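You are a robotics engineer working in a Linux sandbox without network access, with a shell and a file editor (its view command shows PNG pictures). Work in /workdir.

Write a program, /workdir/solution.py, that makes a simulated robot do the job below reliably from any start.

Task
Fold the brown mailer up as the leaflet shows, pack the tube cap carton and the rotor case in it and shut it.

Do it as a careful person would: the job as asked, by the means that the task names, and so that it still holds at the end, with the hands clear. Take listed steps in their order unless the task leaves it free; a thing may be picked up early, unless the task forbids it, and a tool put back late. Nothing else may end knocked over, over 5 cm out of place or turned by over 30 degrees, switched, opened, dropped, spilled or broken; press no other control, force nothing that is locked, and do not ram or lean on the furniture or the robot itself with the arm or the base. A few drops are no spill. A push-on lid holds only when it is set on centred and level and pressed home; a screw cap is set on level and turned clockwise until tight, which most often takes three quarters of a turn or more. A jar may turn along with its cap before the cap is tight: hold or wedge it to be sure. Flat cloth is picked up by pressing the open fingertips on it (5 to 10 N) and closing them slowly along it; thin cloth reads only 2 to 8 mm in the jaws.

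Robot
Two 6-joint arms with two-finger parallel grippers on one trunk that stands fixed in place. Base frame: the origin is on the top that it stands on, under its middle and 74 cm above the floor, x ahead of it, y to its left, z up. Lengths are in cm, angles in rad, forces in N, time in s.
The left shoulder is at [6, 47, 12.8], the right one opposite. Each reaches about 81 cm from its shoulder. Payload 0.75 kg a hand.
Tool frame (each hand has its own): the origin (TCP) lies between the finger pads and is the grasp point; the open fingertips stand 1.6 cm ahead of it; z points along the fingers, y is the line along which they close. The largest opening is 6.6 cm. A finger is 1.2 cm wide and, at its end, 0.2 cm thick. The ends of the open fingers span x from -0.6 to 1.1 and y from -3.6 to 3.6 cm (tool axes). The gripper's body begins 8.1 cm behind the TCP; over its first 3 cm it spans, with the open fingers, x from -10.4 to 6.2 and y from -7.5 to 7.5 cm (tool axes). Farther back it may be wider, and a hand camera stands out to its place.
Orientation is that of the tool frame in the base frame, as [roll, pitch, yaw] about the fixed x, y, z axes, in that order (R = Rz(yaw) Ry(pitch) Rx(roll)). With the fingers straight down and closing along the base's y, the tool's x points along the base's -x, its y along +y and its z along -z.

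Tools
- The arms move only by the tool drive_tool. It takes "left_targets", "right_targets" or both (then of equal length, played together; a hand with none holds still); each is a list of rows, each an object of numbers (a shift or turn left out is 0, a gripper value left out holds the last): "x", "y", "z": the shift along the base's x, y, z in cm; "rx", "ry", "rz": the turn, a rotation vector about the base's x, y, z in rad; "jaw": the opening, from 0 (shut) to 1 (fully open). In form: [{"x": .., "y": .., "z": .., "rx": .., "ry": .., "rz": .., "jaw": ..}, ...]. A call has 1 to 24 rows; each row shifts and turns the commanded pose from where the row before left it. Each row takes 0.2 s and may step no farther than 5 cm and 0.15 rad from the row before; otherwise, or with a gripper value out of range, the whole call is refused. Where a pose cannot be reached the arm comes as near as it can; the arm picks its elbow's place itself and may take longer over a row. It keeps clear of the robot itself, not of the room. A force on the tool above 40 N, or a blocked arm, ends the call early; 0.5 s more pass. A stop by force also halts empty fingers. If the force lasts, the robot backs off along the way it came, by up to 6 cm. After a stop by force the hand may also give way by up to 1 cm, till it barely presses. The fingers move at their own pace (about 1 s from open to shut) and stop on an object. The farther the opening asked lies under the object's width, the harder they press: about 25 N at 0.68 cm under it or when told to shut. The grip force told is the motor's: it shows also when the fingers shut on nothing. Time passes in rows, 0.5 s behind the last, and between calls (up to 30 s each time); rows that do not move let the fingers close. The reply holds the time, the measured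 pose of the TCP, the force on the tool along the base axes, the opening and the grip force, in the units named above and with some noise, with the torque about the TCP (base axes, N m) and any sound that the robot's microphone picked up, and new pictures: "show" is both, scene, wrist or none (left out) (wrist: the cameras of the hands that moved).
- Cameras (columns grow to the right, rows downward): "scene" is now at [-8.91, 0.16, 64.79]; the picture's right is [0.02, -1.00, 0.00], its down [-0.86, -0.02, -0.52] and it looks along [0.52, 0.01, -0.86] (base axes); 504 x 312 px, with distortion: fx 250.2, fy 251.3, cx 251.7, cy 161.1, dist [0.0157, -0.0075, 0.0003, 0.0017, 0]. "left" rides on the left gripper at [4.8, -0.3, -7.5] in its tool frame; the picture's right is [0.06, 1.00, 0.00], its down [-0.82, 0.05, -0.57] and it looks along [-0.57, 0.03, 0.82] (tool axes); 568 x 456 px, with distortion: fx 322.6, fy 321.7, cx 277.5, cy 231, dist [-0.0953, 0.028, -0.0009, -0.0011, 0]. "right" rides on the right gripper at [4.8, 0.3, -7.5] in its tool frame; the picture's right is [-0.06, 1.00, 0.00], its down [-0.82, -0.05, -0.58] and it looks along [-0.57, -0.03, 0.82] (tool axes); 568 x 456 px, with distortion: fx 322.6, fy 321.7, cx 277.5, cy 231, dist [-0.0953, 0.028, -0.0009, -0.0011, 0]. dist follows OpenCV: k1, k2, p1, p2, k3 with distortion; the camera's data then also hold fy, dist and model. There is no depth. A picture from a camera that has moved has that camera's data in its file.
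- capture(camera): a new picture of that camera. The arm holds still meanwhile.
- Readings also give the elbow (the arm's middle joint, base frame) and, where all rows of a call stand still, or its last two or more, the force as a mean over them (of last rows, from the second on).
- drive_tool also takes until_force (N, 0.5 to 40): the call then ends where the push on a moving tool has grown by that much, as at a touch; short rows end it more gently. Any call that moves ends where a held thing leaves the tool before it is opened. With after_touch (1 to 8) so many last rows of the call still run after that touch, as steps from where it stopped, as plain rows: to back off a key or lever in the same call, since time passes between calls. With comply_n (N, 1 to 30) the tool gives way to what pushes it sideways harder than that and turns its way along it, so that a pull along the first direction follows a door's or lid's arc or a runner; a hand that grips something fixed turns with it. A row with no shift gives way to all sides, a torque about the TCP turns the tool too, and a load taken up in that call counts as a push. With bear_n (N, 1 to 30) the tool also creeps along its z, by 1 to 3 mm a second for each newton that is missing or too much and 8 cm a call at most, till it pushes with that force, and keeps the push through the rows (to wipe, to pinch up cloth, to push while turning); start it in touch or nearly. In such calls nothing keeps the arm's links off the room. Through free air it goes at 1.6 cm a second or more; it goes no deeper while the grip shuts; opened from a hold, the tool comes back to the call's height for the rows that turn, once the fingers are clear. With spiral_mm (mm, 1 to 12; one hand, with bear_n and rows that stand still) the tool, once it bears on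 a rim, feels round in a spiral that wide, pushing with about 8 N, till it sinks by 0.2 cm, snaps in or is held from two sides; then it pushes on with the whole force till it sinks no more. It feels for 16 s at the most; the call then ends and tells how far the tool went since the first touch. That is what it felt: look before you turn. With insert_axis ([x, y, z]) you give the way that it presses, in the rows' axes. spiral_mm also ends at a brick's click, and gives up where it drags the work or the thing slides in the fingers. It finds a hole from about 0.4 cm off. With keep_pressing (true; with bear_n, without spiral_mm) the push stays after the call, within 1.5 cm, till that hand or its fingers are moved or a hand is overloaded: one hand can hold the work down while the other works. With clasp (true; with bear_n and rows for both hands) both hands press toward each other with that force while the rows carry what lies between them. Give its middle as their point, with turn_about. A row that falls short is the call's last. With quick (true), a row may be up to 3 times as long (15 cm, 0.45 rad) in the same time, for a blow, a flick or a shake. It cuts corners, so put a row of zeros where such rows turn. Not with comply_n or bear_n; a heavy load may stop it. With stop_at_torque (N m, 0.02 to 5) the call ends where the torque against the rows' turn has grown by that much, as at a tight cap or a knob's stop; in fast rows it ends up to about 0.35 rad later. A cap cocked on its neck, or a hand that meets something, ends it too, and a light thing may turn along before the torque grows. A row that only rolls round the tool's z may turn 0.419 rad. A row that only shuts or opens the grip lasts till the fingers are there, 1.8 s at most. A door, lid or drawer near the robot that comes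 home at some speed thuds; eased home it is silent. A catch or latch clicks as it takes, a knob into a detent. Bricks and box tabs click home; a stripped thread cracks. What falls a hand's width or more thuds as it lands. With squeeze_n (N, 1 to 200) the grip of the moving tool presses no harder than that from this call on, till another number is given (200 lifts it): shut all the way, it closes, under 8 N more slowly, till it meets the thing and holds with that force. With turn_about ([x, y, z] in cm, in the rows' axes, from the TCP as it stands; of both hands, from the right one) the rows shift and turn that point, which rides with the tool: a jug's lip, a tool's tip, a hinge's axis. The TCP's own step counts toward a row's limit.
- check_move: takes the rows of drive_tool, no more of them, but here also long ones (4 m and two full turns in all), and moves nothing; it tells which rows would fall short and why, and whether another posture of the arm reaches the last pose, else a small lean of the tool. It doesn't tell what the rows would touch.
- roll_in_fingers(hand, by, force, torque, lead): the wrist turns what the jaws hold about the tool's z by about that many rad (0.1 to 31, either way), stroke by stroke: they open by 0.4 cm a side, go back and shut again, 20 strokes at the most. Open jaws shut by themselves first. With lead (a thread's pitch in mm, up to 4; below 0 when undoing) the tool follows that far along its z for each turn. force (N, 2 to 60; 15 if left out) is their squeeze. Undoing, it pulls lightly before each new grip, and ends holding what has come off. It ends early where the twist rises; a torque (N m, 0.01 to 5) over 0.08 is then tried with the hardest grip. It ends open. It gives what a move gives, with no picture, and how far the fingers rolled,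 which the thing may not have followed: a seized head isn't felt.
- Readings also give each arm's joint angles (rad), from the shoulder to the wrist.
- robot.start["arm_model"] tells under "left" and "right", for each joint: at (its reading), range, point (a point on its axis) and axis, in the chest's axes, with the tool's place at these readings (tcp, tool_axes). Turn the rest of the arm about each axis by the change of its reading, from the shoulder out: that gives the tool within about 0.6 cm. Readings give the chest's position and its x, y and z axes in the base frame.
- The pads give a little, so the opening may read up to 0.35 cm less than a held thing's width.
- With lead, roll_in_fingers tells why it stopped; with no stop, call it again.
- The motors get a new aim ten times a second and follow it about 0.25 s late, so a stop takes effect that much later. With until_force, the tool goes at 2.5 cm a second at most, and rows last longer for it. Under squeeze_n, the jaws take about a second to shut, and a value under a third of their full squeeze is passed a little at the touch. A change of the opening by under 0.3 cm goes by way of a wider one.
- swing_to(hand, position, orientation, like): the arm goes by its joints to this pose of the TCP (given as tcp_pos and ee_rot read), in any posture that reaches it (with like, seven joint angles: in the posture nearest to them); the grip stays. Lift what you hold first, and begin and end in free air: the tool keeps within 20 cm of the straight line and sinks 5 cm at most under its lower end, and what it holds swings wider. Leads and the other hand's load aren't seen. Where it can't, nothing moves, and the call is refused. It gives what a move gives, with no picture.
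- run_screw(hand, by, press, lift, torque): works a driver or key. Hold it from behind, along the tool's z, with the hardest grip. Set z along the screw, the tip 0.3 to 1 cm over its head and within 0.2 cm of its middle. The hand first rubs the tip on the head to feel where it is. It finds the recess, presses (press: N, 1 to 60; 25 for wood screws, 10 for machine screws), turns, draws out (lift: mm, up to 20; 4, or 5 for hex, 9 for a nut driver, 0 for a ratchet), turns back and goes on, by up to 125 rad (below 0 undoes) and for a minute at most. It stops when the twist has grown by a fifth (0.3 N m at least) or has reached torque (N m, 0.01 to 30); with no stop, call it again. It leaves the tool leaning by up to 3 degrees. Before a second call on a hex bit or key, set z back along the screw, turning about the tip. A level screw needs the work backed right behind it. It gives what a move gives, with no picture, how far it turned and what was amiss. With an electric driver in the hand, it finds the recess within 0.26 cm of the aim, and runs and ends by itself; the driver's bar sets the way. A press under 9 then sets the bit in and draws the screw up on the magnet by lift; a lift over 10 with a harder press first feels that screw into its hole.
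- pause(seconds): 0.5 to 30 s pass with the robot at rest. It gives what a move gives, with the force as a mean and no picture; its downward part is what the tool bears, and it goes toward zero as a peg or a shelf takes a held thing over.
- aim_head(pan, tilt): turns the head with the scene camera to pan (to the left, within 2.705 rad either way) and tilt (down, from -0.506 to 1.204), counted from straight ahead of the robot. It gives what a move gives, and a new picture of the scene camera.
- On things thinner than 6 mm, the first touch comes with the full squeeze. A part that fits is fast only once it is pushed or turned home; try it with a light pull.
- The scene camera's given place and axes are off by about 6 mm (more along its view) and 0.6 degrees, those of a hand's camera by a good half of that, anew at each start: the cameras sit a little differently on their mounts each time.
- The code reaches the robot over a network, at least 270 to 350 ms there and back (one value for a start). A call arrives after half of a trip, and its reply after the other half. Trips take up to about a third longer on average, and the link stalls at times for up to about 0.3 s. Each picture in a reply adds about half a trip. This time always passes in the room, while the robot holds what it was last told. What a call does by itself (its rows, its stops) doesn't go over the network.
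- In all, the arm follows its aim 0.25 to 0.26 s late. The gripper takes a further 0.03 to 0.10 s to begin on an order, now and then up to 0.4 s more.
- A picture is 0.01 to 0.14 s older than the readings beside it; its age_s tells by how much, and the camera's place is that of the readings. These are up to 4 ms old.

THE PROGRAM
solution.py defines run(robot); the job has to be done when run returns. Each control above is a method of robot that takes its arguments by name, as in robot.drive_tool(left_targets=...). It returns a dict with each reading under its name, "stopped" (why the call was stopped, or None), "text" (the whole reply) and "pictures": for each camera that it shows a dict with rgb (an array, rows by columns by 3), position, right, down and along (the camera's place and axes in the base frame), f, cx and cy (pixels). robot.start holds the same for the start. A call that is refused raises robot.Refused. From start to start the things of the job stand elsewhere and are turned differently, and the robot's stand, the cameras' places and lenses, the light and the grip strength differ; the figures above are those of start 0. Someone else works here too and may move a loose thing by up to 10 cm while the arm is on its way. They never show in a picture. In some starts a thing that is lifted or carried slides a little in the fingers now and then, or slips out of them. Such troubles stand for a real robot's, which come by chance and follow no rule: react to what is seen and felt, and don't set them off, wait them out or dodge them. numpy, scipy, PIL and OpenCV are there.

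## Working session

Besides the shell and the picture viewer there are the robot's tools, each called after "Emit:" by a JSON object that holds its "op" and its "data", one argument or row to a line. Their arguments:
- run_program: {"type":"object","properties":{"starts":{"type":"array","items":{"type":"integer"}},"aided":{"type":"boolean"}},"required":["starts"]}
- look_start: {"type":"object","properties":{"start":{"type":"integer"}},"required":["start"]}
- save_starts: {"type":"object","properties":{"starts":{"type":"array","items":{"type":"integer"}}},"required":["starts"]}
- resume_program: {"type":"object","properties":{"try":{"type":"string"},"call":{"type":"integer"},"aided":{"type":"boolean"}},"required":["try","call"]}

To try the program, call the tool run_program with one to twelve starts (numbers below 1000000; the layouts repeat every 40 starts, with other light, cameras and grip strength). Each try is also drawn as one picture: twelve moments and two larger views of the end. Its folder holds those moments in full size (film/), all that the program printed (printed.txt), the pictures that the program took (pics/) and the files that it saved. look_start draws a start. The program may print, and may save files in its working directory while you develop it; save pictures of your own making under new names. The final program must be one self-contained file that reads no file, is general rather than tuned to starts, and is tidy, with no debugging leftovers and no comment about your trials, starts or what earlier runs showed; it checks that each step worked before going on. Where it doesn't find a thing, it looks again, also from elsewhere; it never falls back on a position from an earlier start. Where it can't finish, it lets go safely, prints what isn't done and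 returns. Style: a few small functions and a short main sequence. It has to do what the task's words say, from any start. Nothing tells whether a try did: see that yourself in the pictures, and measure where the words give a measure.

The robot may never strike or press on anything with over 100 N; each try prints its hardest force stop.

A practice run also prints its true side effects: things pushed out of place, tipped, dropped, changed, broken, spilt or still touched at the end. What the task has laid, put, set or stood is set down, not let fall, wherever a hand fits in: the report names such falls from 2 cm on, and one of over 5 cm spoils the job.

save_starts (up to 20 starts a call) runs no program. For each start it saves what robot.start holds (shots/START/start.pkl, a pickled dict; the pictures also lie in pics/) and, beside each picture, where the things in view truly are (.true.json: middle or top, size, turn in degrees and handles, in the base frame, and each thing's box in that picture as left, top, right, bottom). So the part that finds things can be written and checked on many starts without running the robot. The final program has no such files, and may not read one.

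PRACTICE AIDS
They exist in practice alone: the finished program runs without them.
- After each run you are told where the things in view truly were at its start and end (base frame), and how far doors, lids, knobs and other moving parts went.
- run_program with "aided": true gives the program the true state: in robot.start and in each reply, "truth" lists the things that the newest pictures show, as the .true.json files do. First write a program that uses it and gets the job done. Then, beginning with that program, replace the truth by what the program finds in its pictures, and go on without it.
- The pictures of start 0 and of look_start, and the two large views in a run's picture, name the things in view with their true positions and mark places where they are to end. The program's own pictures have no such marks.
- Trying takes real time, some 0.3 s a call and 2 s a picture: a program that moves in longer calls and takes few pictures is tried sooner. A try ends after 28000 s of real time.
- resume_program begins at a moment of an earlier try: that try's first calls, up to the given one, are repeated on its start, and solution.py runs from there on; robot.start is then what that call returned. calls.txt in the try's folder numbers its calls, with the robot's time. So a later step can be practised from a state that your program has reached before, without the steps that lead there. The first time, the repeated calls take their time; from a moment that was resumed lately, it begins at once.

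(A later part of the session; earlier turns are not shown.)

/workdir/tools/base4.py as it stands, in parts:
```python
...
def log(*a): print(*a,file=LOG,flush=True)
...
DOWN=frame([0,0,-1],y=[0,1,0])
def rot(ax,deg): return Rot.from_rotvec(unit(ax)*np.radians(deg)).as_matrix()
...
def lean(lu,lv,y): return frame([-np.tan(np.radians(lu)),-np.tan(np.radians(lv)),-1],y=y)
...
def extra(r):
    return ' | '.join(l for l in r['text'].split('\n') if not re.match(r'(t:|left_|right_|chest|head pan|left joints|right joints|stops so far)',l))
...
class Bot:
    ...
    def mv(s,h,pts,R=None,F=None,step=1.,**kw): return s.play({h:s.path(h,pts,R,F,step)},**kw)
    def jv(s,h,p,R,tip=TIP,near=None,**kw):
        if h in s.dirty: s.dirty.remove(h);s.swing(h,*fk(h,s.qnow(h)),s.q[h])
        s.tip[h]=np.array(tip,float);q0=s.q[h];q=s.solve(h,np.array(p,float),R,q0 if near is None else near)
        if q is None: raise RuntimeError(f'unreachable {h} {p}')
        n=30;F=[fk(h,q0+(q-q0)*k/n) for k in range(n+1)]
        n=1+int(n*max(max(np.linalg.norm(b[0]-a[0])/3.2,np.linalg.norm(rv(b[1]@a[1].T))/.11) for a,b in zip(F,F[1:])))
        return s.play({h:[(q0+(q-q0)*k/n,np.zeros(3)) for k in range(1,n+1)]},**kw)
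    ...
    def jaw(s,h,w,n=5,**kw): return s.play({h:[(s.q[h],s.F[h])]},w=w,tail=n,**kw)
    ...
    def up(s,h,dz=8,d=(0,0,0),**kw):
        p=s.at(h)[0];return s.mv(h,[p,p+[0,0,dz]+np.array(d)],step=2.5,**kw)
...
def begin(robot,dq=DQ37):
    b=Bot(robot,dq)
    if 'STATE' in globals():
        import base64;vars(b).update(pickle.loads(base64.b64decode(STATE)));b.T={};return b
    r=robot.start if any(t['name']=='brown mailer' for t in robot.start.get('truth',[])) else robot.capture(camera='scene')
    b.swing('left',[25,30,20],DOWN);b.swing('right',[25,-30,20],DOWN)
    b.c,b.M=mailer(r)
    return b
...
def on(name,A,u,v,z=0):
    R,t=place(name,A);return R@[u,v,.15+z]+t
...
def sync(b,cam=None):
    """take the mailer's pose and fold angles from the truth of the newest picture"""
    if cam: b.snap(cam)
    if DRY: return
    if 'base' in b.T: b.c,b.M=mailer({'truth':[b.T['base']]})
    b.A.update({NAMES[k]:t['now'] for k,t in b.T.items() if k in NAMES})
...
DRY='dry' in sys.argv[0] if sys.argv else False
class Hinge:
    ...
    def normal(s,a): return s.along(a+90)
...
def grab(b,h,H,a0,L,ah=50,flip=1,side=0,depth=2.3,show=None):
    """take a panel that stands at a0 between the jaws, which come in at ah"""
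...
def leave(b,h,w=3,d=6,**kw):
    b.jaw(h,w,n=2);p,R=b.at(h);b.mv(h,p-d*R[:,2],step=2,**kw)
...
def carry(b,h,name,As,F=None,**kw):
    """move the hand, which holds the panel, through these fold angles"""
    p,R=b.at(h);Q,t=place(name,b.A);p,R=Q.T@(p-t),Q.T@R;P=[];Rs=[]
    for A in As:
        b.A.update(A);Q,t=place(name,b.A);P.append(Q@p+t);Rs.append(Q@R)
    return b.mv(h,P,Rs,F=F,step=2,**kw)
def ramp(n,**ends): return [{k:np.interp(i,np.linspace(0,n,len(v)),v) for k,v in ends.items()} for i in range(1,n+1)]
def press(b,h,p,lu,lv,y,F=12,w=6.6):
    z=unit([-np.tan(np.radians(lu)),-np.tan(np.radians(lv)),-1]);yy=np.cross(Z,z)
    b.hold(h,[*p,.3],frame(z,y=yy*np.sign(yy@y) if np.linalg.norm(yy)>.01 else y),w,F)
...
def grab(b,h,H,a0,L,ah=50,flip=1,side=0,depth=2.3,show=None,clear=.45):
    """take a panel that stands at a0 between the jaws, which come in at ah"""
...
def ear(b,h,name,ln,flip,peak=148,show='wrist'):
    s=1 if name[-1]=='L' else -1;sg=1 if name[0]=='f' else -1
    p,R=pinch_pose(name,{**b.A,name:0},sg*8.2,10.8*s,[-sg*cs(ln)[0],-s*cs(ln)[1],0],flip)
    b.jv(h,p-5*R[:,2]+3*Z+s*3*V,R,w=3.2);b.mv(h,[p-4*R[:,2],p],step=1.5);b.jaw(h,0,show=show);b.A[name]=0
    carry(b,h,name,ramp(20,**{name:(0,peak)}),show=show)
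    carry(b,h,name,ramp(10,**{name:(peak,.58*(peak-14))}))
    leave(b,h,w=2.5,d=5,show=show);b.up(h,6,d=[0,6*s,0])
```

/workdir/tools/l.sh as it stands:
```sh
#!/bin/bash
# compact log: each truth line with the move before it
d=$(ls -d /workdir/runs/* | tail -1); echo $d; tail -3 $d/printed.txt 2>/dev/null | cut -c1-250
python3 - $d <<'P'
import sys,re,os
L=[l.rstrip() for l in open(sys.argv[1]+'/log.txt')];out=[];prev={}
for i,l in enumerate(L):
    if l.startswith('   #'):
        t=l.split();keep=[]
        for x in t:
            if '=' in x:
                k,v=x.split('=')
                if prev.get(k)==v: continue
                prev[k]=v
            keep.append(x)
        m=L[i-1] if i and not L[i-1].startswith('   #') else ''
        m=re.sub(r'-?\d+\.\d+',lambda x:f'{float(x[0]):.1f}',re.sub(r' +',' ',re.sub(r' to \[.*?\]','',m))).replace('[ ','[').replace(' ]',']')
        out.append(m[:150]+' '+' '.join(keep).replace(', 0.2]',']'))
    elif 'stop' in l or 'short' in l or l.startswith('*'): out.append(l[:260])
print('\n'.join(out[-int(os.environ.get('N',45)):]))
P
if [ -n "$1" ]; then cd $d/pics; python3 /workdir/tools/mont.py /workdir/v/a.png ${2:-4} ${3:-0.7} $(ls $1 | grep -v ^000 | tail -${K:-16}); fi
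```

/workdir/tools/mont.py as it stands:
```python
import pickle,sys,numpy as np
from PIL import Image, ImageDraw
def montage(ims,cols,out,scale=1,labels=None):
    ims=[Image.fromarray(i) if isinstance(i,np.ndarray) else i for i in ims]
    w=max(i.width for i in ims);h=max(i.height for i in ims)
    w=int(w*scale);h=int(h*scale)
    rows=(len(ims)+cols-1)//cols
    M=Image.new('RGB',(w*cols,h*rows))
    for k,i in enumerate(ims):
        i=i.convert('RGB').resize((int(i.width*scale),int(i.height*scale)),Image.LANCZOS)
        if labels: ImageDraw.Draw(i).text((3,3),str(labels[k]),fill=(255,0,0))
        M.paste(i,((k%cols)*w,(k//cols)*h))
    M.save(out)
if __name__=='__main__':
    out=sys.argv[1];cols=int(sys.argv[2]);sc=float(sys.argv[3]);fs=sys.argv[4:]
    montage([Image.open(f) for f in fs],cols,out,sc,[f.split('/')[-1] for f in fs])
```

```bash
cd /workdir && K=6 tools/l.sh '*scene*.png' 3 0.7
```

```text
/workdir/runs/036_start37
 #1 [21.3, 1.0] y84 t0 bearR=-10 innerR=20 bearL=-10 innerL=20 wingL=8
230 r err [-1.6 0.3 -0.0] push [7.2 -10.3 -1.3] F 18 w 6.6 #2 [23.8, 1.6] y87 t0 back=76 front=70 lid=-26 flap=-20
240 l err [0.1 -0.1 0.2] push [-0.6 -2.8 -1.7] F 5 w 0.2 #3 [23.9, 1.6] y87 t0
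250 l err [0.1 0.1 0.1] push [-0.5 0.1 -1.] F 11 w 0.2 #4 [23.9, 1.6] y87 t0 back=77 bearL=143
259 l err [0.1 -0.1 -0.0] push [-0.2 0.2 -0.1] F 4 w 2.5 #5 [23.9, 1.6] y87 t0 bearL=75
269 l err [0.1 0.1 -0.3] push [-1. 0.6 -0.1] F 4 w 0.2 #6 [24.0, 1.6] y87 t0
279 l err [0.2 0.2 0.1] push [0.3 -1.7 -0.5] F 12 w 0.2 #7 [24.0, 1.6, 0.3] y87 t1 back=76 front=68 fearL=144
288 l err [0.1 0.0 -0.1] push [-0.9 0.9 -0.1] F 3 w 2.5 #8 [24.0, 1.6] y87 t0 front=70 fearL=77
297 r err [0.0 0.1 -0.1] push [-0.6 -0.9 1.1] F 4 w 6.6 #9 [24.6, 1.6] y87 t0
316 r err [0.1 0.2 0.1] push [-0.1 -4. 5.5] F 4 w 0.2 #10 [24.7, 1.6] y87 t0 wingR=9
326 r err [-0.0 -0.3 0.0] push [0.4 1.7 -0.1] F 18 w 0.2 #11 [24.7, 1.7] y88 t0 bearR=144 lid=-25
334 r err [-0.0 0.0 -0.1] push [0.2 -0.5 2.4] F 5 w 2.5 #12 [24.7, 1.8] y88 t0 back=75 bearR=75 bearL=74
345 r err [-0.0 0.1 -0.2] push [0.4 -1.1 1.6] F 3 w 0.2 #13 [24.6, 1.8] y87 t0
355 r err [-0.1 -0.0 -0.0] push [1.1 1.6 1.2] F 9 w 0.2 #14 [24.6, 1.8, 0.3] y87 t1 front=68 fearR=145
364 r err [0.1 0.1 -0.0] push [0.2 0.1 0.7] F 3 w 2.5 #15 [24.6, 1.8] y87 t0 front=69 fearR=77
373 l err [0.1 -0.1 0.1] push [-0.7 0.2 -1.4] F 4 w 6.5 #16 [24.6, 1.8] y87 t0 lid=-26
```

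```bash
cd /workdir
cat >> tools/base4.py <<'E'
def side_up(b,h,s,show='wrist'):
    k='L' if s>0 else 'R';H=Hinge([0,14.92*s,.15],s*V)
    a0=b.A['inner'+k];b.A.update({'inner'+k:50,'top'+k:0,'outer'+k:0})
    grab(b,h,Hinge([2,14.92*s,.15],s*V),a0,5.58,50,flip=-s,side=15*s,show=show)
    O=Hinge([0,8.33*s,.15],s*V)
    for e in ({'outer':(0,45),'inner':(50,30),'top':(0,0)},{'outer':(45,91),'inner':(30,25),'top':(0,5)}):
        As=ramp(8,**{n+k:v for n,v in e.items()});carry(b,h,'inner'+k,As,F=[2*O.normal(A['outer'+k]) for A in As],show=show)
    carry(b,h,'inner'+k,ramp(8,**{'outer'+k:(91,46),'inner'+k:(25,20),'top'+k:(5,0)}))
    leave(b,h,w=3,d=4,show=show)
def roll_over(b,h,s,show='wrist',r=3.8):
    k='L' if s>0 else 'R'
    def pose(o,be,ln,w):
        A={'outer'+k:o,'top'+k:be/2,'inner'+k:be/2};R=lean(0,ln*s,V)
        p=on('inner'+k,A,0,s*(14.92+r),-.15);b.A.update(A)
        return p+R[:,1]*s*(w/2+(.2 if o+be<160 else 0)),R
    p,R=pose(46,20,25,6.6);b.jv(h,p+s*3*V+2*Z,R,w=6.6);b.mv(h,p+s*1.2*V)
    for seg in (((46,20,25,6.6),(90,35,20,6.6)),((90,35,20,6.6),(91,90,20,6.6)),((91,90,20,6.6),(91,120,20,4.6)),((91,120,20,4.6),(91,150,0,3)),((91,150,0,3),(90,180,0,1))):
        S=np.linspace(*seg,7)[1:];P=[pose(*x) for x in S]
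        b.mv(h,[x[0] for x in P],[x[1] for x in P],w=[seg[0][3],seg[1][3]],step=2,show=show)
    b.jaw(h,0,show=show);log('*',extra(b.last)[:200])
    b.jaw(h,3,show=show);b.up(h,8,show=show)
E
cat tools/base4.py - > solution.py <<'E'
def run(robot):
    b=begin(robot);sync(b,'scene')
    if DRY: b.A.update(front=70,back=75,lid=-26,flap=-20,wingL=8,innerL=20,innerR=20,fearL=76,fearR=76,bearL=75,bearR=75);b.c=np.array([24.6,1.8,0]);b.M=rot(Z,-3)
    press(b,'right',(0,-3.2),0,-15,U,w=5.5)
    side_up(b,'left',1);roll_over(b,'left',1)
    b.jv('left',[3,28,18],DOWN);b.up('right',12,d=[0,-3,0]);b.jv('right',[3,-28,18],DOWN,show='scene')
E
python3 tools/dry.py shots/37/start.pkl | grep -v "{f:[a-zA-Z]*: [-0-9.]*}"; tail -1 runs/036_start37/calls.txt
```

```text
24 carry:290 l [2.  6.2 9.9] {hand: -0.2, lim: 0.4, f:innerL: -0.1}
29 carry:290 l [ 2.  14.4  8.3] {hand: 0.2, f:innerL: -0.1}
41 roll_over:344 l [0.  6.5 3.8] {f:outerL: 0.2, f:innerL: -0.0}
44 roll_over:344 l [-0.   7.1  3. ] {hand: 0.1, f:outerL: 0.1, f:topL: 0.2, f:innerL: -0.0}
46 roll_over:344 l [0.  8.  2.2] {hand: 0.0, f:bearL: 0.2, f:outerL: 0.0, f:topL: 0.1, f:innerL: -0.0}
48 roll_over:345 l [0.  8.  2.2] {hand: 0.0, f:bearL: 0.2, f:outerL: -0.1, f:topL: 0.0, f:innerL: -0.1}
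50 roll_over:346 l [0.  8.  2.2] {hand: 0.0, f:bearL: 0.3}
52 roll_over:346 l [-0.   8.  10.2] {hand: 0.0, f:bearL: 0.3}
142 373.3 s drive_tool
```

```bash
cd /workdir; cat tools/base4.py; ls runs | tail -5
```

```text
import numpy as np, pickle, time, re
from scipy.spatial.transform import Rotation as Rot
np.set_printoptions(precision=2,suppress=True,linewidth=200)
LOG=open('log.txt','w')
def log(*a): print(*a,file=LOG,flush=True)
U,V,Z=np.eye(3)
def unit(v):
    v=np.array(v,float); return v/np.linalg.norm(v)
def frame(z,y=None,x=None):
    z=unit(z)
    x=unit(np.cross(y,z)) if y is not None else unit(x-z*(x@z))
    return np.column_stack([x,np.cross(z,x),z])
DOWN=frame([0,0,-1],y=[0,1,0])
def rot(ax,deg): return Rot.from_rotvec(unit(ax)*np.radians(deg)).as_matrix()
def rv(R): return Rot.from_matrix(R).as_rotvec()
def lean(lu,lv,y): return frame([-np.tan(np.radians(lu)),-np.tan(np.radians(lv)),-1],y=y)
def cs(a): return np.cos(np.radians(a)),np.sin(np.radians(a))
def extra(r):
    return ' | '.join(l for l in r['text'].split('\n') if not re.match(r'(t:|left_|right_|chest|head pan|left joints|right joints|stops so far)',l))
def tr(r,n=0):
    T={t['name'].replace('brown mailer','').strip() or 'base':t for t in r['truth']}
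    m=T.get('base')
    s=f"base {m['centre']} yaw {m['yaw']} tilt {m['tilt']} " if m else ''
    log(f'  TRUTH#{n}',s,' '.join(''.join(w[0] for w in k.split())+f"={t['now']:.0f}" for k,t in sorted(T.items()) if 'now' in t and abs(t['now'])>0.5))
    return T
def mailer(r):
    m=[t for t in r['truth'] if t['name']=='brown mailer'][0]
    R=rot([0,0,1],m['yaw']-90); c=np.array(m['centre'])*[1,1,0]
    return c,R
SIDE={'left':-1,'right':1}
LIMITS=np.array([[-3.05,3.05],[-1.81,1.22],[0.035,3.1],[-3.05,3.05],[-1.83,2.19],[-3.05,3.05]])
TOOL=np.array([[0,0,1],[0,1,0],[-1,0,0.]])
HAND=19.97
def rx(a): c,s=np.cos(a),np.sin(a); return np.array([[1,0,0],[0,c,-s],[0,s,c]])
def ry(a): c,s=np.cos(a),np.sin(a); return np.array([[c,0,s],[0,1,0],[-s,0,c]])
def rz(a): c,s=np.cos(a),np.sin(a); return np.array([[c,-s,0],[s,c,0],[0,0,1]])
def chain(h,q):
    s=SIDE[h]; S=np.array([6,-47*s,12.8])
    A=rz(s*q[0]); B=A@ry(q[1]); E=S+B@[6,0,30]; C=B@ry(q[2]-np.pi/2); W=E+C@[30,0,0]
    D=C@rx(s*q[3]); F=D@ry(q[4]); G=F@rx(s*q[5]); P=W+F@[HAND,0,0]
    return P,G@TOOL,np.array([S,S,E,W,W,W]),np.array([[0,0,s],A[:,1],A[:,1],s*C[:,0],D[:,1],s*F[:,0]])
def fk(h,q): return chain(h,q)[:2]
def jac(h,q,p=None):
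    P,R,pts,ax=chain(h,q)
    return np.vstack([np.cross(ax,(P if p is None else p)-pts).T,ax.T])
def iks(h,p,R):
    s=SIDE[h]; w=np.array(p)-HAND*R[:,2]-[6,-47*s,12.8]
    r=np.hypot(w[0],w[1]); d=np.linalg.norm(w); L=np.hypot(6,30)
    if d>L+30-0.3: return []
    el=np.arctan2(w[2],r); a=np.arccos((L*L+d*d-900)/(2*L*d)); b=np.arccos((900+d*d-L*L)/(60*d))
    q2=np.pi/2-el-a-np.arctan2(6,30); q3=np.pi/2-q2-(el-b); az=np.arctan2(w[1],w[0])
    M=(rz(az)@ry(q2+q3-np.pi/2)).T@R@TOOL.T
    out=[]
    for k in (1,-1):
        q5=k*np.arccos(np.clip(M[0,0],-1,1))
        q=np.array([s*az,q2,q3,s*np.arctan2(k*M[1,0],-k*M[2,0]),q5,s*np.arctan2(k*M[0,1],k*M[0,2])])
        if np.all(q>=LIMITS[:,0]) and np.all(q<=LIMITS[:,1]): out.append(q)
    return out
def ik(h,p,R,near):
    c=iks(h,p,R)
    return min(c,key=lambda q:np.abs(q-near).sum()) if c else None
def joints(r,h): return np.delete(np.array(r[h+'_joint angles'],float),2)
KP=np.array([215,265,227,30,37,30.])
STICK=np.array([1.67,3.45,7.8,2.49,3.11,2.71])/1000
def gravity(h,q):
    P,R,pts,ax=chain(h,q);W=pts[3]
    def t(p): return -np.cross(ax,p-pts)[:,2]/100
    return 6.63*t(pts[2])*[1,1,0,0,0,0]+12*t(W)*[1,1,1,0,0,0]+t(W+91*R[:,2]-7.85*R[:,0])-t(W)
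def lead(h,q,way):
    g=gravity(h,q)
    return (-g*[0,2.66,2.44,7.56,2.52,0]+way*abs(g)*[0,1.45,0,0,0,0])/1000+way*STICK
def jtip(h,q,tip):
    p,R=fk(h,q);return jac(h,q,p+R@tip)[:3]
DQ37={'left':np.radians([0.63,0.74,-0.48,-2.33,0.12,1.02]),'right':np.radians([0.85,0.48,-0.06,-2.71,-0.32,0.26])}
TIP=np.array([0,0,1.6])
class Bot:
    def __init__(s,robot,dq):
        s.r=robot; s.last=robot.start; s.n=0; s.dq=dq; s.c=np.zeros(3); s.M=np.eye(3)
        s.dirty=set();s.A={};s.cmd={};s.q={};s.way={h:np.zeros(6) for h in SIDE};s.F={h:np.zeros(3) for h in SIDE};s.tip={h:TIP for h in SIDE};s.w={h:6.6 for h in SIDE}
    def read(s,h):
        return np.array(s.last[h+'_tcp_pos'],float),Rot.from_euler('xyz',s.last[h+'_ee_rot']).as_matrix()
    def qnow(s,h):
        q=joints(s.last,h);p,R=s.read(h)
        for i in range(2):
            P,Q=fk(h,q);J=jac(h,q)*np.array([1,1,1,20,20,20])[:,None]
            q=q+np.linalg.solve(J.T@J+np.eye(6),J.T@np.r_[p-P,20*rv(R@Q.T)])
        return q+s.dq[h]
    def at(s,h,q=None):
        p,R=fk(h,s.q[h] if q is None else q);return s.M.T@(p+R@s.tip[h]-s.c),s.M.T@R
    def now(s,h): return s.at(h,s.qnow(h))[0]
    def felt(s,h):
        q=s.qnow(h);J=jtip(h,q,s.tip[h]).T/100/(KP*STICK)[:,None]
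        return s.M.T@np.linalg.lstsq(J,(s.q[h]-q)/STICK,rcond=None)[0]+s.F[h]
    def swing(s,h,p,R,near=np.array([1,0,1.5,0,1,0])):
        q=ik(h,p,R,near)
        P,Q=fk(h,q-s.dq[h])
        s.last=s.r.swing_to(hand=h,position=list(map(float,P)),orientation=list(map(float,Rot.from_matrix(Q).as_euler('xyz'))),like=list(map(float,np.insert(q,2,0))))
        s.cmd[h]=(P,Q);s.q[h]=q
    def solve(s,h,p,R,near):
        R=s.M@R;return ik(h,s.c+s.M@p-R@s.tip[h],R,near)
    def path(s,h,pts,R=None,F=None,step=1.):
        pts=np.array(pts,float).reshape(-1,3);q=s.q[h];p0,R0=s.at(h);F0=s.F[h];out=[]
        Rs=np.broadcast_to(R0 if R is None else R,(len(pts),3,3));Fs=np.broadcast_to(np.zeros(3) if F is None else F,pts.shape)
        for p,R,F in zip(pts,Rs,Fs):
            w=rv(R@R0.T);n=1+int(max(np.linalg.norm(p-p0)/step,np.linalg.norm(w)/.1,np.linalg.norm(F-F0)/5))
            for k in np.arange(1,n+1)/n:
                q1=s.solve(h,p0+(p-p0)*k,Rot.from_rotvec(w*k).as_matrix()@R0,q)
                if q1 is None or abs(q1-q).max()>0.8: raise RuntimeError(f'unreachable {h} {p} {q} {q1}')
                q=q1;out.append((q,F0+(F-F0)*k))
            p0,R0,F0=p,R,F
        return out
    def mv(s,h,pts,R=None,F=None,step=1.,**kw): return s.play({h:s.path(h,pts,R,F,step)},**kw)
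    def jv(s,h,p,R,tip=TIP,near=None,**kw):
        if h in s.dirty: s.dirty.remove(h);s.swing(h,*fk(h,s.qnow(h)),s.q[h])
        s.tip[h]=np.array(tip,float);q0=s.q[h];q=s.solve(h,np.array(p,float),R,q0 if near is None else near)
        if q is None: raise RuntimeError(f'unreachable {h} {p}')
        n=30;F=[fk(h,q0+(q-q0)*k/n) for k in range(n+1)]
        n=1+int(n*max(max(np.linalg.norm(b[0]-a[0])/3.2,np.linalg.norm(rv(b[1]@a[1].T))/.11) for a,b in zip(F,F[1:])))
        return s.play({h:[(q0+(q-q0)*k/n,np.zeros(3)) for k in range(1,n+1)]},**kw)
    def play(s,paths,w=None,tail=1,show=None,**kw):
        n=max(len(v) for v in paths.values())+tail;rows={};states={}
        for h,qs in paths.items():
            qs=list(qs)+[qs[-1]]*(n-len(qs));q0=s.q[h];way=s.way[h];p0,R0=s.cmd[h];rows[h]=[];states[h]=[]
            for q,F in qs:
                way=np.clip(way+(q-q0)/0.002,-1,1);q0=q
                p,R=fk(h,q-s.dq[h]+lead(h,q,way)+jtip(h,q,s.tip[h]).T@s.M@F/100/KP);d=p-p0;t=rv(R@R0.T)
                k=min(1,4.95/(np.linalg.norm(d)+1e-9),0.149/(np.linalg.norm(t)+1e-9))
                p0,R0=p0+k*d,Rot.from_rotvec(k*t).as_matrix()@R0
                rows[h].append(dict(zip(('x','y','z','rx','ry','rz'),map(float,k*np.r_[d,t]))));states[h].append((q,F,way,(p0,R0)))
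            if w is not None:
                ws=np.interp(np.arange(n),np.linspace(0,max(n-tail-1,1),np.size(w)),np.ravel(w));s.w[h]=ws[-1]
                for r,x in zip(rows[h],ws): r['jaw']=float(np.clip(x/6.6,0,1))
        msg=''
        for i in range(0,n,24):
            if show and i+24>=n: kw['show']=show
            s.last=s.r.drive_tool(**{h+'_targets':rows[h][i:i+24] for h in rows},**kw)
            msg+=extra(s.last)
            if s.last['stopped'] or 'short' in msg:
                for h in paths: s.dirty.add(h);s.cmd[h]=s.read(h);s.q[h]=s.qnow(h);s.way[h]=np.zeros(6);s.F[h]=np.zeros(3)
                break
            for h in paths: s.q[h],s.F[h],s.way[h],s.cmd[h]=states[h][min(i+24,n)-1]
        for h in paths:
            p=s.at(h,paths[h][-1][0])[0]
            log(f"{s.last['t']:.0f} {h[0]} to",p,'err',s.now(h)-p,'push',s.felt(h).round(1),'F',round(np.linalg.norm(s.last[h+'_contact_force'])),'w',s.last[h+'_grip_width'],msg[:200])
        if s.last.get('pictures'): s.keep(s.last)
        s.save()
        if s.last['stopped'] and 'left the tool' in s.last['stopped']:
            kw.pop('show',None);return s.play({h:P[-1:] for h,P in paths.items()},w=None if w is None else np.ravel(w)[-1],tail=3,show=show,**kw)
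        if s.last['stopped'] or 'short' in msg: s.snap();raise SystemExit
        return s.last
    def jaw(s,h,w,n=5,**kw): return s.play({h:[(s.q[h],s.F[h])]},w=w,tail=n,**kw)
    def save(s):
        pickle.dump((s.last['t'],{k:v for k,v in vars(s).items() if k not in ('r','last','T')}),open('state.pkl','ab'))
    def keep(s,r):
        s.n+=1
        pickle.dump((r,{h:s.qnow(h) for h in SIDE}),open(f'snap{s.n:02d}.pkl','wb'))
        if 'truth' in r: s.T=tr(r,s.n)
    def snap(s,cam='scene'):
        r=s.r.capture(camera=cam); s.keep(r)
        return r
    def up(s,h,dz=8,d=(0,0,0),**kw):
        p=s.at(h)[0];return s.mv(h,[p,p+[0,0,dz]+np.array(d)],step=2.5,**kw)
    def touch(s,h,p,F=4):
        s.mv(h,[np.array(p)+Z*1.2],step=2.5,tail=0);s.mv(h,p,F=-F*Z,step=.4)
        return s.now(h)
    def hold(s,h,p,R,w,F=18):
        tip=TIP+[min((-.6,.6),key=lambda x:R[2,0]*x),0,0]
        s.jv(h,np.array(p)+9*Z,R,tip,w=w);p=s.touch(h,p);s.mv(h,p,F=-F*Z)
def begin(robot,dq=DQ37):
    b=Bot(robot,dq)
    if 'STATE' in globals():
        import base64;vars(b).update(pickle.loads(base64.b64decode(STATE)));b.T={};return b
    r=robot.start if any(t['name']=='brown mailer' for t in robot.start.get('truth',[])) else robot.capture(camera='scene')
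    b.swing('left',[25,30,20],DOWN);b.swing('right',[25,-30,20],DOWN)
    b.c,b.M=mailer(r)
    return b
def low(R,w):
    return min((np.array([x,y,1.6]) for x in (-.6,.6) for y in (-w/2,w/2)),key=lambda t:(R@t)[2]+1e-3*t[0])
OTHER={'left':'right','right':'left'}
def push(b,h,pts,F,R=None,step=.5,press=25,**kw):
    P=b.path(h,pts,R,F,step);o=OTHER[h]
    return b.play({h:P,o:[(b.q[o],np.array([-f[0],-f[1],-press])) for q,f in P]},**kw)
def clamp(b,h,e,n,amax=60,N=12,P=22,flip=1,w=6.6,show=None,gap=.3):
    """e: edge point, n: outward normal. inner finger presses, outer finger lifts the edge"""
    ax=np.cross(n,Z);R0=frame(-Z,y=-n*flip);tip=np.array([0,flip*w/2,1.6])
    Rk=lambda a:rot(ax,a)@R0
    p=e-n*(w-gap)+.3*Z
    b.jv(h,p+5*Z,Rk(-4),tip,w=w)
    b.mv(h,p+Z,step=2,tail=0);b.mv(h,p,F=-6*Z,step=.4,show=show);p=b.now(h)
    b.mv(h,p,Rk(-3),F=-P*Z,tail=0)
    b.jaw(h,0,squeeze_n=N,show=show)
    p=p+n*.0;b.tip[h]=np.array([0,flip*b.last[h+'_grip_width']/2,1.6]);p=b.at(h)[0]*Z+b.now(h)*[1,1,0]
    a0=-3
    for a in range(10,amax+1,10):
        A=np.linspace(a0,a,4)[1:];a0=a
        b.mv(h,[p]*3,[Rk(k) for k in A],F=-P*Z,show=show)
        if b.last[h+'_grip_width']<4: break
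    b.mv(h,[p,p-1.5*b.at(h)[1][:,2]+Z],w=[5.6,5.8,6.6],squeeze_n=200,show=show)

def turn(b,h,c,ax,deg,F=None,n=None,**kw):
    p,R=b.at(h);n=n or 1+int(abs(deg)/6);Q=[rot(ax,deg*k/n) for k in range(1,n+1)]
    return b.mv(h,[c+q@(p-c) for q in Q],[q@R for q in Q],F=F,step=2,**kw)
# articulated mailer + hand model (box coords)
def _poly(*p): return np.array(p,float)
def _panels():
    P={'base':(None,None,None,_poly((5.16,8.33),(-5.16,8.33),(-5.16,-8.33),(5.16,-8.33))),
       'front':('base',(5.16,0),(1,0),_poly((5.16,8),(11,8),(11,1.05),(10.1,.5),(10.1,-.5),(11,-1.05),(11,-8),(5.16,-8))),
       'back':('base',(-5.16,0),(-1,0),_poly((-5.16,8),(-11.02,8),(-11.02,-8),(-5.16,-8))),
       'lid':('back',(-11.02,0),(-1,0),_poly((-11.02,7.35),(-20.98,7.35),(-20.98,-7.35),(-11.02,-7.35))),
       'flap':('lid',(-20.98,0),(-1,0),_poly((-20.98,6.9),(-24.6,6.85),(-25.8,6.2),(-26.3,5),(-26.3,-5),(-25.8,-6.2),(-24.6,-6.85),(-20.98,-6.9)))}
    for n,s in (('L',1),('R',-1)):
        ear=_poly((5.35,8),(10.8,8),(10.65,10.2),(9.2,12.7),(5.7,12.7),(5.35,12.35))
        P['fear'+n]=('front',(0,8*s),(0,s),ear*[1,s]);P['bear'+n]=('back',(0,8*s),(0,s),ear*[-1,s])
        P['outer'+n]=('base',(0,8.33*s),(0,s),_poly((5.2,8.33),(5.2,14.23),(-5.2,14.23),(-5.2,8.33))*[1,s])
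        P['top'+n]=('outer'+n,(0,14.23*s),(0,s),_poly((4.85,14.23),(4.85,14.92),(-4.85,14.92),(-4.85,14.23))*[1,s])
        P['inner'+n]=('top'+n,(0,14.92*s),(0,s),_poly((4.85,14.92),(4.55,20.5),(-4.55,20.5),(-4.85,14.92))*[1,s])
        P['wing'+n]=('lid',(0,7.2*s),(0,s),_poly((-11.3,7.2),(-11.9,9),(-12.9,10.3),(-14.2,11.3),(-15.7,12.1),(-18.6,12.1),(-20.4,7.2))*[1,s])
    return P
PANELS=_panels()
def place(name,A):
    """rotation and shift that carry the flat panel (mid-plane z=.15) to its place at the fold angles A"""
    parent,o,n,_=PANELS[name]
    if parent is None: return np.eye(3),np.zeros(3)
    R,t=place(parent,A);Q=rot([n[1],-n[0],0],A.get(name,0));o=np.array([*o,.15])
    return R@Q,t+R@(o-Q@o)
def on(name,A,u,v,z=0):
    R,t=place(name,A);return R@[u,v,.15+z]+t
def hand_points(w):
    g=lambda x,y,z,n:np.stack(np.meshgrid(*[np.linspace(a,b,k) for (a,b),k in zip((x,y,z),n)]),-1).reshape(-1,3)
    f=np.array([(x*(.6+.29*d),s*(w/2+y*(.2+.36*d)),1.6-d) for d in np.arange(0,7.7,.5) for x in (-1,0,1) for y in (0,1) for s in (-1,1)])
    body=np.vstack([g((-3,3),(-7.5,7.5),(-11.1,-8.1),(5,11,3)),g((3,6.2),(-2.2,2.2),(-10.5,-7.5),(3,4,3)),g((-12,-3),(-2.5,2.5),(-15,-10),(7,4,4)),g((-3,3),(-3,3),(-22,-11),(3,3,6))])
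    return f,body
def panel_dist(name,A,X):
    R,t=place(name,A);L=(X-t)@R;poly=PANELS[name][3];a=poly;d=np.roll(poly,-1,0)-a
    r=L[:,None,:2]-a;k=np.clip((r*d).sum(-1)/(d*d).sum(-1),0,1);e=np.linalg.norm(r-k[...,None]*d,axis=-1).min(1)
    ins=(((a[:,1]>L[:,1,None])!=(a[:,1]+d[:,1]>L[:,1,None]))&(r[...,0]<d[:,0]*r[...,1]/(d[:,1]+1e-12))).sum(1)%2==1
    return np.hypot(np.where(ins,0,e),L[:,2]-.15)-.15
NAMES={'front wall':'front','back wall':'back','lid':'lid','tuck flap':'flap'}
for _k,_s in (('right','L'),('left','R')):
    NAMES.update({f'{_k} front ear':'fear'+_s,f'{_k} back ear':'bear'+_s,f'{_k} outer wall':'outer'+_s,f'{_k} wall top':'top'+_s,f'{_k} inner wall':'inner'+_s,f'{_k} lid wing':'wing'+_s})
def tr(r,n=0):
    T={t['name'].replace('brown mailer','').strip() or 'base':t for t in r['truth']}
    m=T.get('base');s=f"{m['centre']} y{m['yaw']:.0f} t{m['tilt']} " if m else ''
    log(f'   #{n}',s,' '.join(f"{NAMES.get(k,k)}={t['now']:.0f}" for k,t in sorted(T.items()) if 'now' in t and abs(t['now'])>1.5))
    return T
def sync(b,cam=None):
    """take the mailer's pose and fold angles from the truth of the newest picture"""
    if cam: b.snap(cam)
    if DRY: return
    if 'base' in b.T: b.c,b.M=mailer({'truth':[b.T['base']]})
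    b.A.update({NAMES[k]:t['now'] for k,t in b.T.items() if k in NAMES})
import sys
DRY='dry' in sys.argv[0] if sys.argv else False
class Hinge:
    def __init__(s,C,n,up=Z): s.C=np.array(C,float);s.n=np.array(n,float);s.up=np.array(up,float);s.ax=np.cross(s.n,s.up)
    def along(s,a): return s.n*cs(a)[0]+s.up*cs(a)[1]
    def normal(s,a): return s.along(a+90)
    def pt(s,a,r,off=0): return s.C+r*s.along(a)+off*s.normal(a)
    def hand(s,a,flip=1,side=0): return frame(-s.along(a)-np.tan(np.radians(side))*s.ax,y=flip*s.normal(a))
def grab(b,h,H,a0,L,ah=50,flip=1,side=0,depth=2.3,show=None):
    """take a panel that stands at a0 between the jaws, which come in at ah"""
    r=L-depth;psi=ah-a0;gap=lambda p:depth*cs(p)[1]
    mid=lambda a:H.pt(a,r)-H.normal(ah)*gap(ah-a)/2
    R=H.hand(ah,flip,side);w=gap(psi)+1.6
    b.jv(h,mid(a0)-5*R[:,2],R,w=w);b.mv(h,mid(a0),show=show)
    b.jaw(h,gap(psi)+.3,n=1)
    A=np.linspace(a0,ah,6)[1:]
    b.mv(h,[mid(a) for a in A],w=[gap(psi)+.3,0],F=-2*Z,tail=3,show=show,squeeze_n=200)
def leave(b,h,w=3,d=6,**kw):
    b.jaw(h,w,n=2);p,R=b.at(h);b.mv(h,p-d*R[:,2],step=2,**kw)
def clamp(b,h,e,n,amax=40,N=18,P=20,flip=1,w=6.6,show=None,gap=.3,side=0):
    """e: edge point, n: outward normal. inner finger presses, outer finger lifts the edge"""
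    ax=np.cross(n,Z);R0=frame(-Z-ax*np.tan(np.radians(side)),y=-n*flip);tip=np.array([0,flip*w/2,1.6])
    Rk=lambda a:rot(ax,a)@R0
    p=e-n*(w-gap)+.3*Z
    b.jv(h,p+5*Z,Rk(-4),tip,w=w)
    b.mv(h,p+Z,step=2,tail=0);b.mv(h,p,F=-6*Z,step=.4);p=b.now(h)
    b.mv(h,p,Rk(-3),F=-P*Z,tail=0)
    b.jaw(h,0,squeeze_n=N)
    w1=b.last[h+'_grip_width'];b.tip[h]=np.array([0,flip*w1/2,1.6]);p=b.at(h)[0]*Z+b.now(h)*[1,1,0]
    A=np.linspace(0,amax,14)
    b.mv(h,[p]*len(A),[Rk(k) for k in A],F=-P*Z,show=show)
    w1=min(6.6,b.last[h+'_grip_width']+.5)
    b.mv(h,[p+.3*Z,p-1.5*b.at(h)[1][:,2]+2*Z,p+7*Z],w=w1,step=2,squeeze_n=200,show=show)
def carry(b,h,name,As,F=None,**kw):
    """move the hand, which holds the panel, through these fold angles"""
    p,R=b.at(h);Q,t=place(name,b.A);p,R=Q.T@(p-t),Q.T@R;P=[];Rs=[]
    for A in As:
        b.A.update(A);Q,t=place(name,b.A);P.append(Q@p+t);Rs.append(Q@R)
    return b.mv(h,P,Rs,F=F,step=2,**kw)
def ramp(n,**ends): return [{k:np.interp(i,np.linspace(0,n,len(v)),v) for k,v in ends.items()} for i in range(1,n+1)]
def press(b,h,p,lu,lv,y,F=12,w=6.6):
    z=unit([-np.tan(np.radians(lu)),-np.tan(np.radians(lv)),-1]);yy=np.cross(Z,z)
    b.hold(h,[*p,.3],frame(z,y=yy*np.sign(yy@y) if np.linalg.norm(yy)>.01 else y),w,F)
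def go(b,h,p,R,wrist):
    b.tip[h]=TIP;b.dirty.discard(h);P=b.c+b.M@(np.array(p)-R@TIP);q=max(iks(h,P,b.M@R),key=lambda q:q[4]*wrist);log('* go',q);b.swing(h,P,b.M@R,q);b.way[h]=np.zeros(6)
def grab(b,h,H,a0,L,ah=50,flip=1,side=0,depth=2.3,show=None,clear=.45):
    """take a panel that stands at a0 between the jaws, which come in at ah"""
    E=H.pt(a0,L,-.15)-clear*H.normal(ah)
    d=min(depth,(E[2]-.15-.2*cs(ah)[0]-.6*abs(cs(side)[1])*cs(ah)[1])/cs(ah)[1]);psi=ah-a0
    gap=d*np.tan(np.radians(psi))+.3;w=gap+2*clear+.3;depth=d/cs(psi)[0]
    R=H.hand(ah,flip,side);p=E-d*H.along(ah)+w/2*H.normal(ah)
    b.jv(h,p-4*R[:,2],R,w=w);b.mv(h,p,show=show)
    mid=lambda a:H.pt(a,L-depth)-H.normal(ah)*depth*cs(ah-a)[1]/2
    b.mv(h,mid(a0),w=gap,tail=2)
    b.mv(h,[mid(a) for a in np.linspace(a0,ah,6)[1:]],w=[gap,0],F=-2*Z,tail=3,show=show,squeeze_n=200)
    log('* depth',depth)
    return L-depth
def shift(b,d,hands,**kw):
    """move these hands, and the blank with them, by d (base frame)"""
    d=np.array(d,float);e=b.M.T@d;n=1+int(np.linalg.norm(d)/.8);P={}
    for h in hands:
        p,R=b.at(h);F=b.F[h]+.35*max(0,-b.F[h][2])*unit(e);q=b.q[h];P[h]=[]
        for k in range(1,n+1): q=b.solve(h,p+e*k/n,R,q);P[h].append((q,F if k<n else b.F[h]))
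    b.play(P,**kw);b.c=b.c+d
def pinch_pose(name,A,u,v,z,flip):
    """hand on the panel's point (u,v) of the flat blank, fingers along z in the flat blank's plane"""
    Q,t=place(name,A);return Q@[u,v,.15]+t,Q@frame(z,y=flip*Z)
def ear(b,h,name,ln,flip,peak=148,show='wrist'):
    s=1 if name[-1]=='L' else -1;sg=1 if name[0]=='f' else -1
    p,R=pinch_pose(name,{**b.A,name:0},sg*8.2,10.8*s,[-sg*cs(ln)[0],-s*cs(ln)[1],0],flip)
    b.jv(h,p-5*R[:,2]+3*Z+s*3*V,R,w=3.2);b.mv(h,[p-4*R[:,2],p],step=1.5);b.jaw(h,0,show=show);b.A[name]=0
    carry(b,h,name,ramp(20,**{name:(0,peak)}),show=show)
    carry(b,h,name,ramp(10,**{name:(peak,.58*(peak-14))}))
    leave(b,h,w=2.5,d=5,show=show);b.up(h,6,d=[0,6*s,0])
def side_up(b,h,s,show='wrist'):
    k='L' if s>0 else 'R';H=Hinge([0,14.92*s,.15],s*V)
    a0=b.A['inner'+k];b.A.update({'inner'+k:50,'top'+k:0,'outer'+k:0})
    grab(b,h,Hinge([2,14.92*s,.15],s*V),a0,5.58,50,flip=-s,side=15*s,show=show)
    O=Hinge([0,8.33*s,.15],s*V)
    for e in ({'outer':(0,45),'inner':(50,30),'top':(0,0)},{'outer':(45,91),'inner':(30,25),'top':(0,5)}):
        As=ramp(8,**{n+k:v for n,v in e.items()});carry(b,h,'inner'+k,As,F=[2*O.normal(A['outer'+k]) for A in As],show=show)
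    carry(b,h,'inner'+k,ramp(8,**{'outer'+k:(91,46),'inner'+k:(25,20),'top'+k:(5,0)}))
    leave(b,h,w=3,d=4,show=show)
def roll_over(b,h,s,show='wrist',r=3.8):
    k='L' if s>0 else 'R'
    def pose(o,be,ln,w):
        A={'outer'+k:o,'top'+k:be/2,'inner'+k:be/2};R=lean(0,ln*s,V)
        p=on('inner'+k,A,0,s*(14.92+r),-.15);b.A.update(A)
        return p+R[:,1]*s*(w/2+(.2 if o+be<160 else 0)),R
    p,R=pose(46,20,25,6.6);b.jv(h,p+s*3*V+2*Z,R,w=6.6);b.mv(h,p+s*1.2*V)
    for seg in (((46,20,25,6.6),(90,35,20,6.6)),((90,35,20,6.6),(91,90,20,6.6)),((91,90,20,6.6),(91,120,20,4.6)),((91,120,20,4.6),(91,150,0,3)),((91,150,0,3),(90,180,0,1))):
        S=np.linspace(*seg,7)[1:];P=[pose(*x) for x in S]
        b.mv(h,[x[0] for x in P],[x[1] for x in P],w=[seg[0][3],seg[1][3]],step=2,show=show)
    b.jaw(h,0,show=show);log('*',extra(b.last)[:200])
    b.jaw(h,3,show=show);b.up(h,8,show=show)
032_start37
033_start37
034_start37
035_start37
036_start37
```

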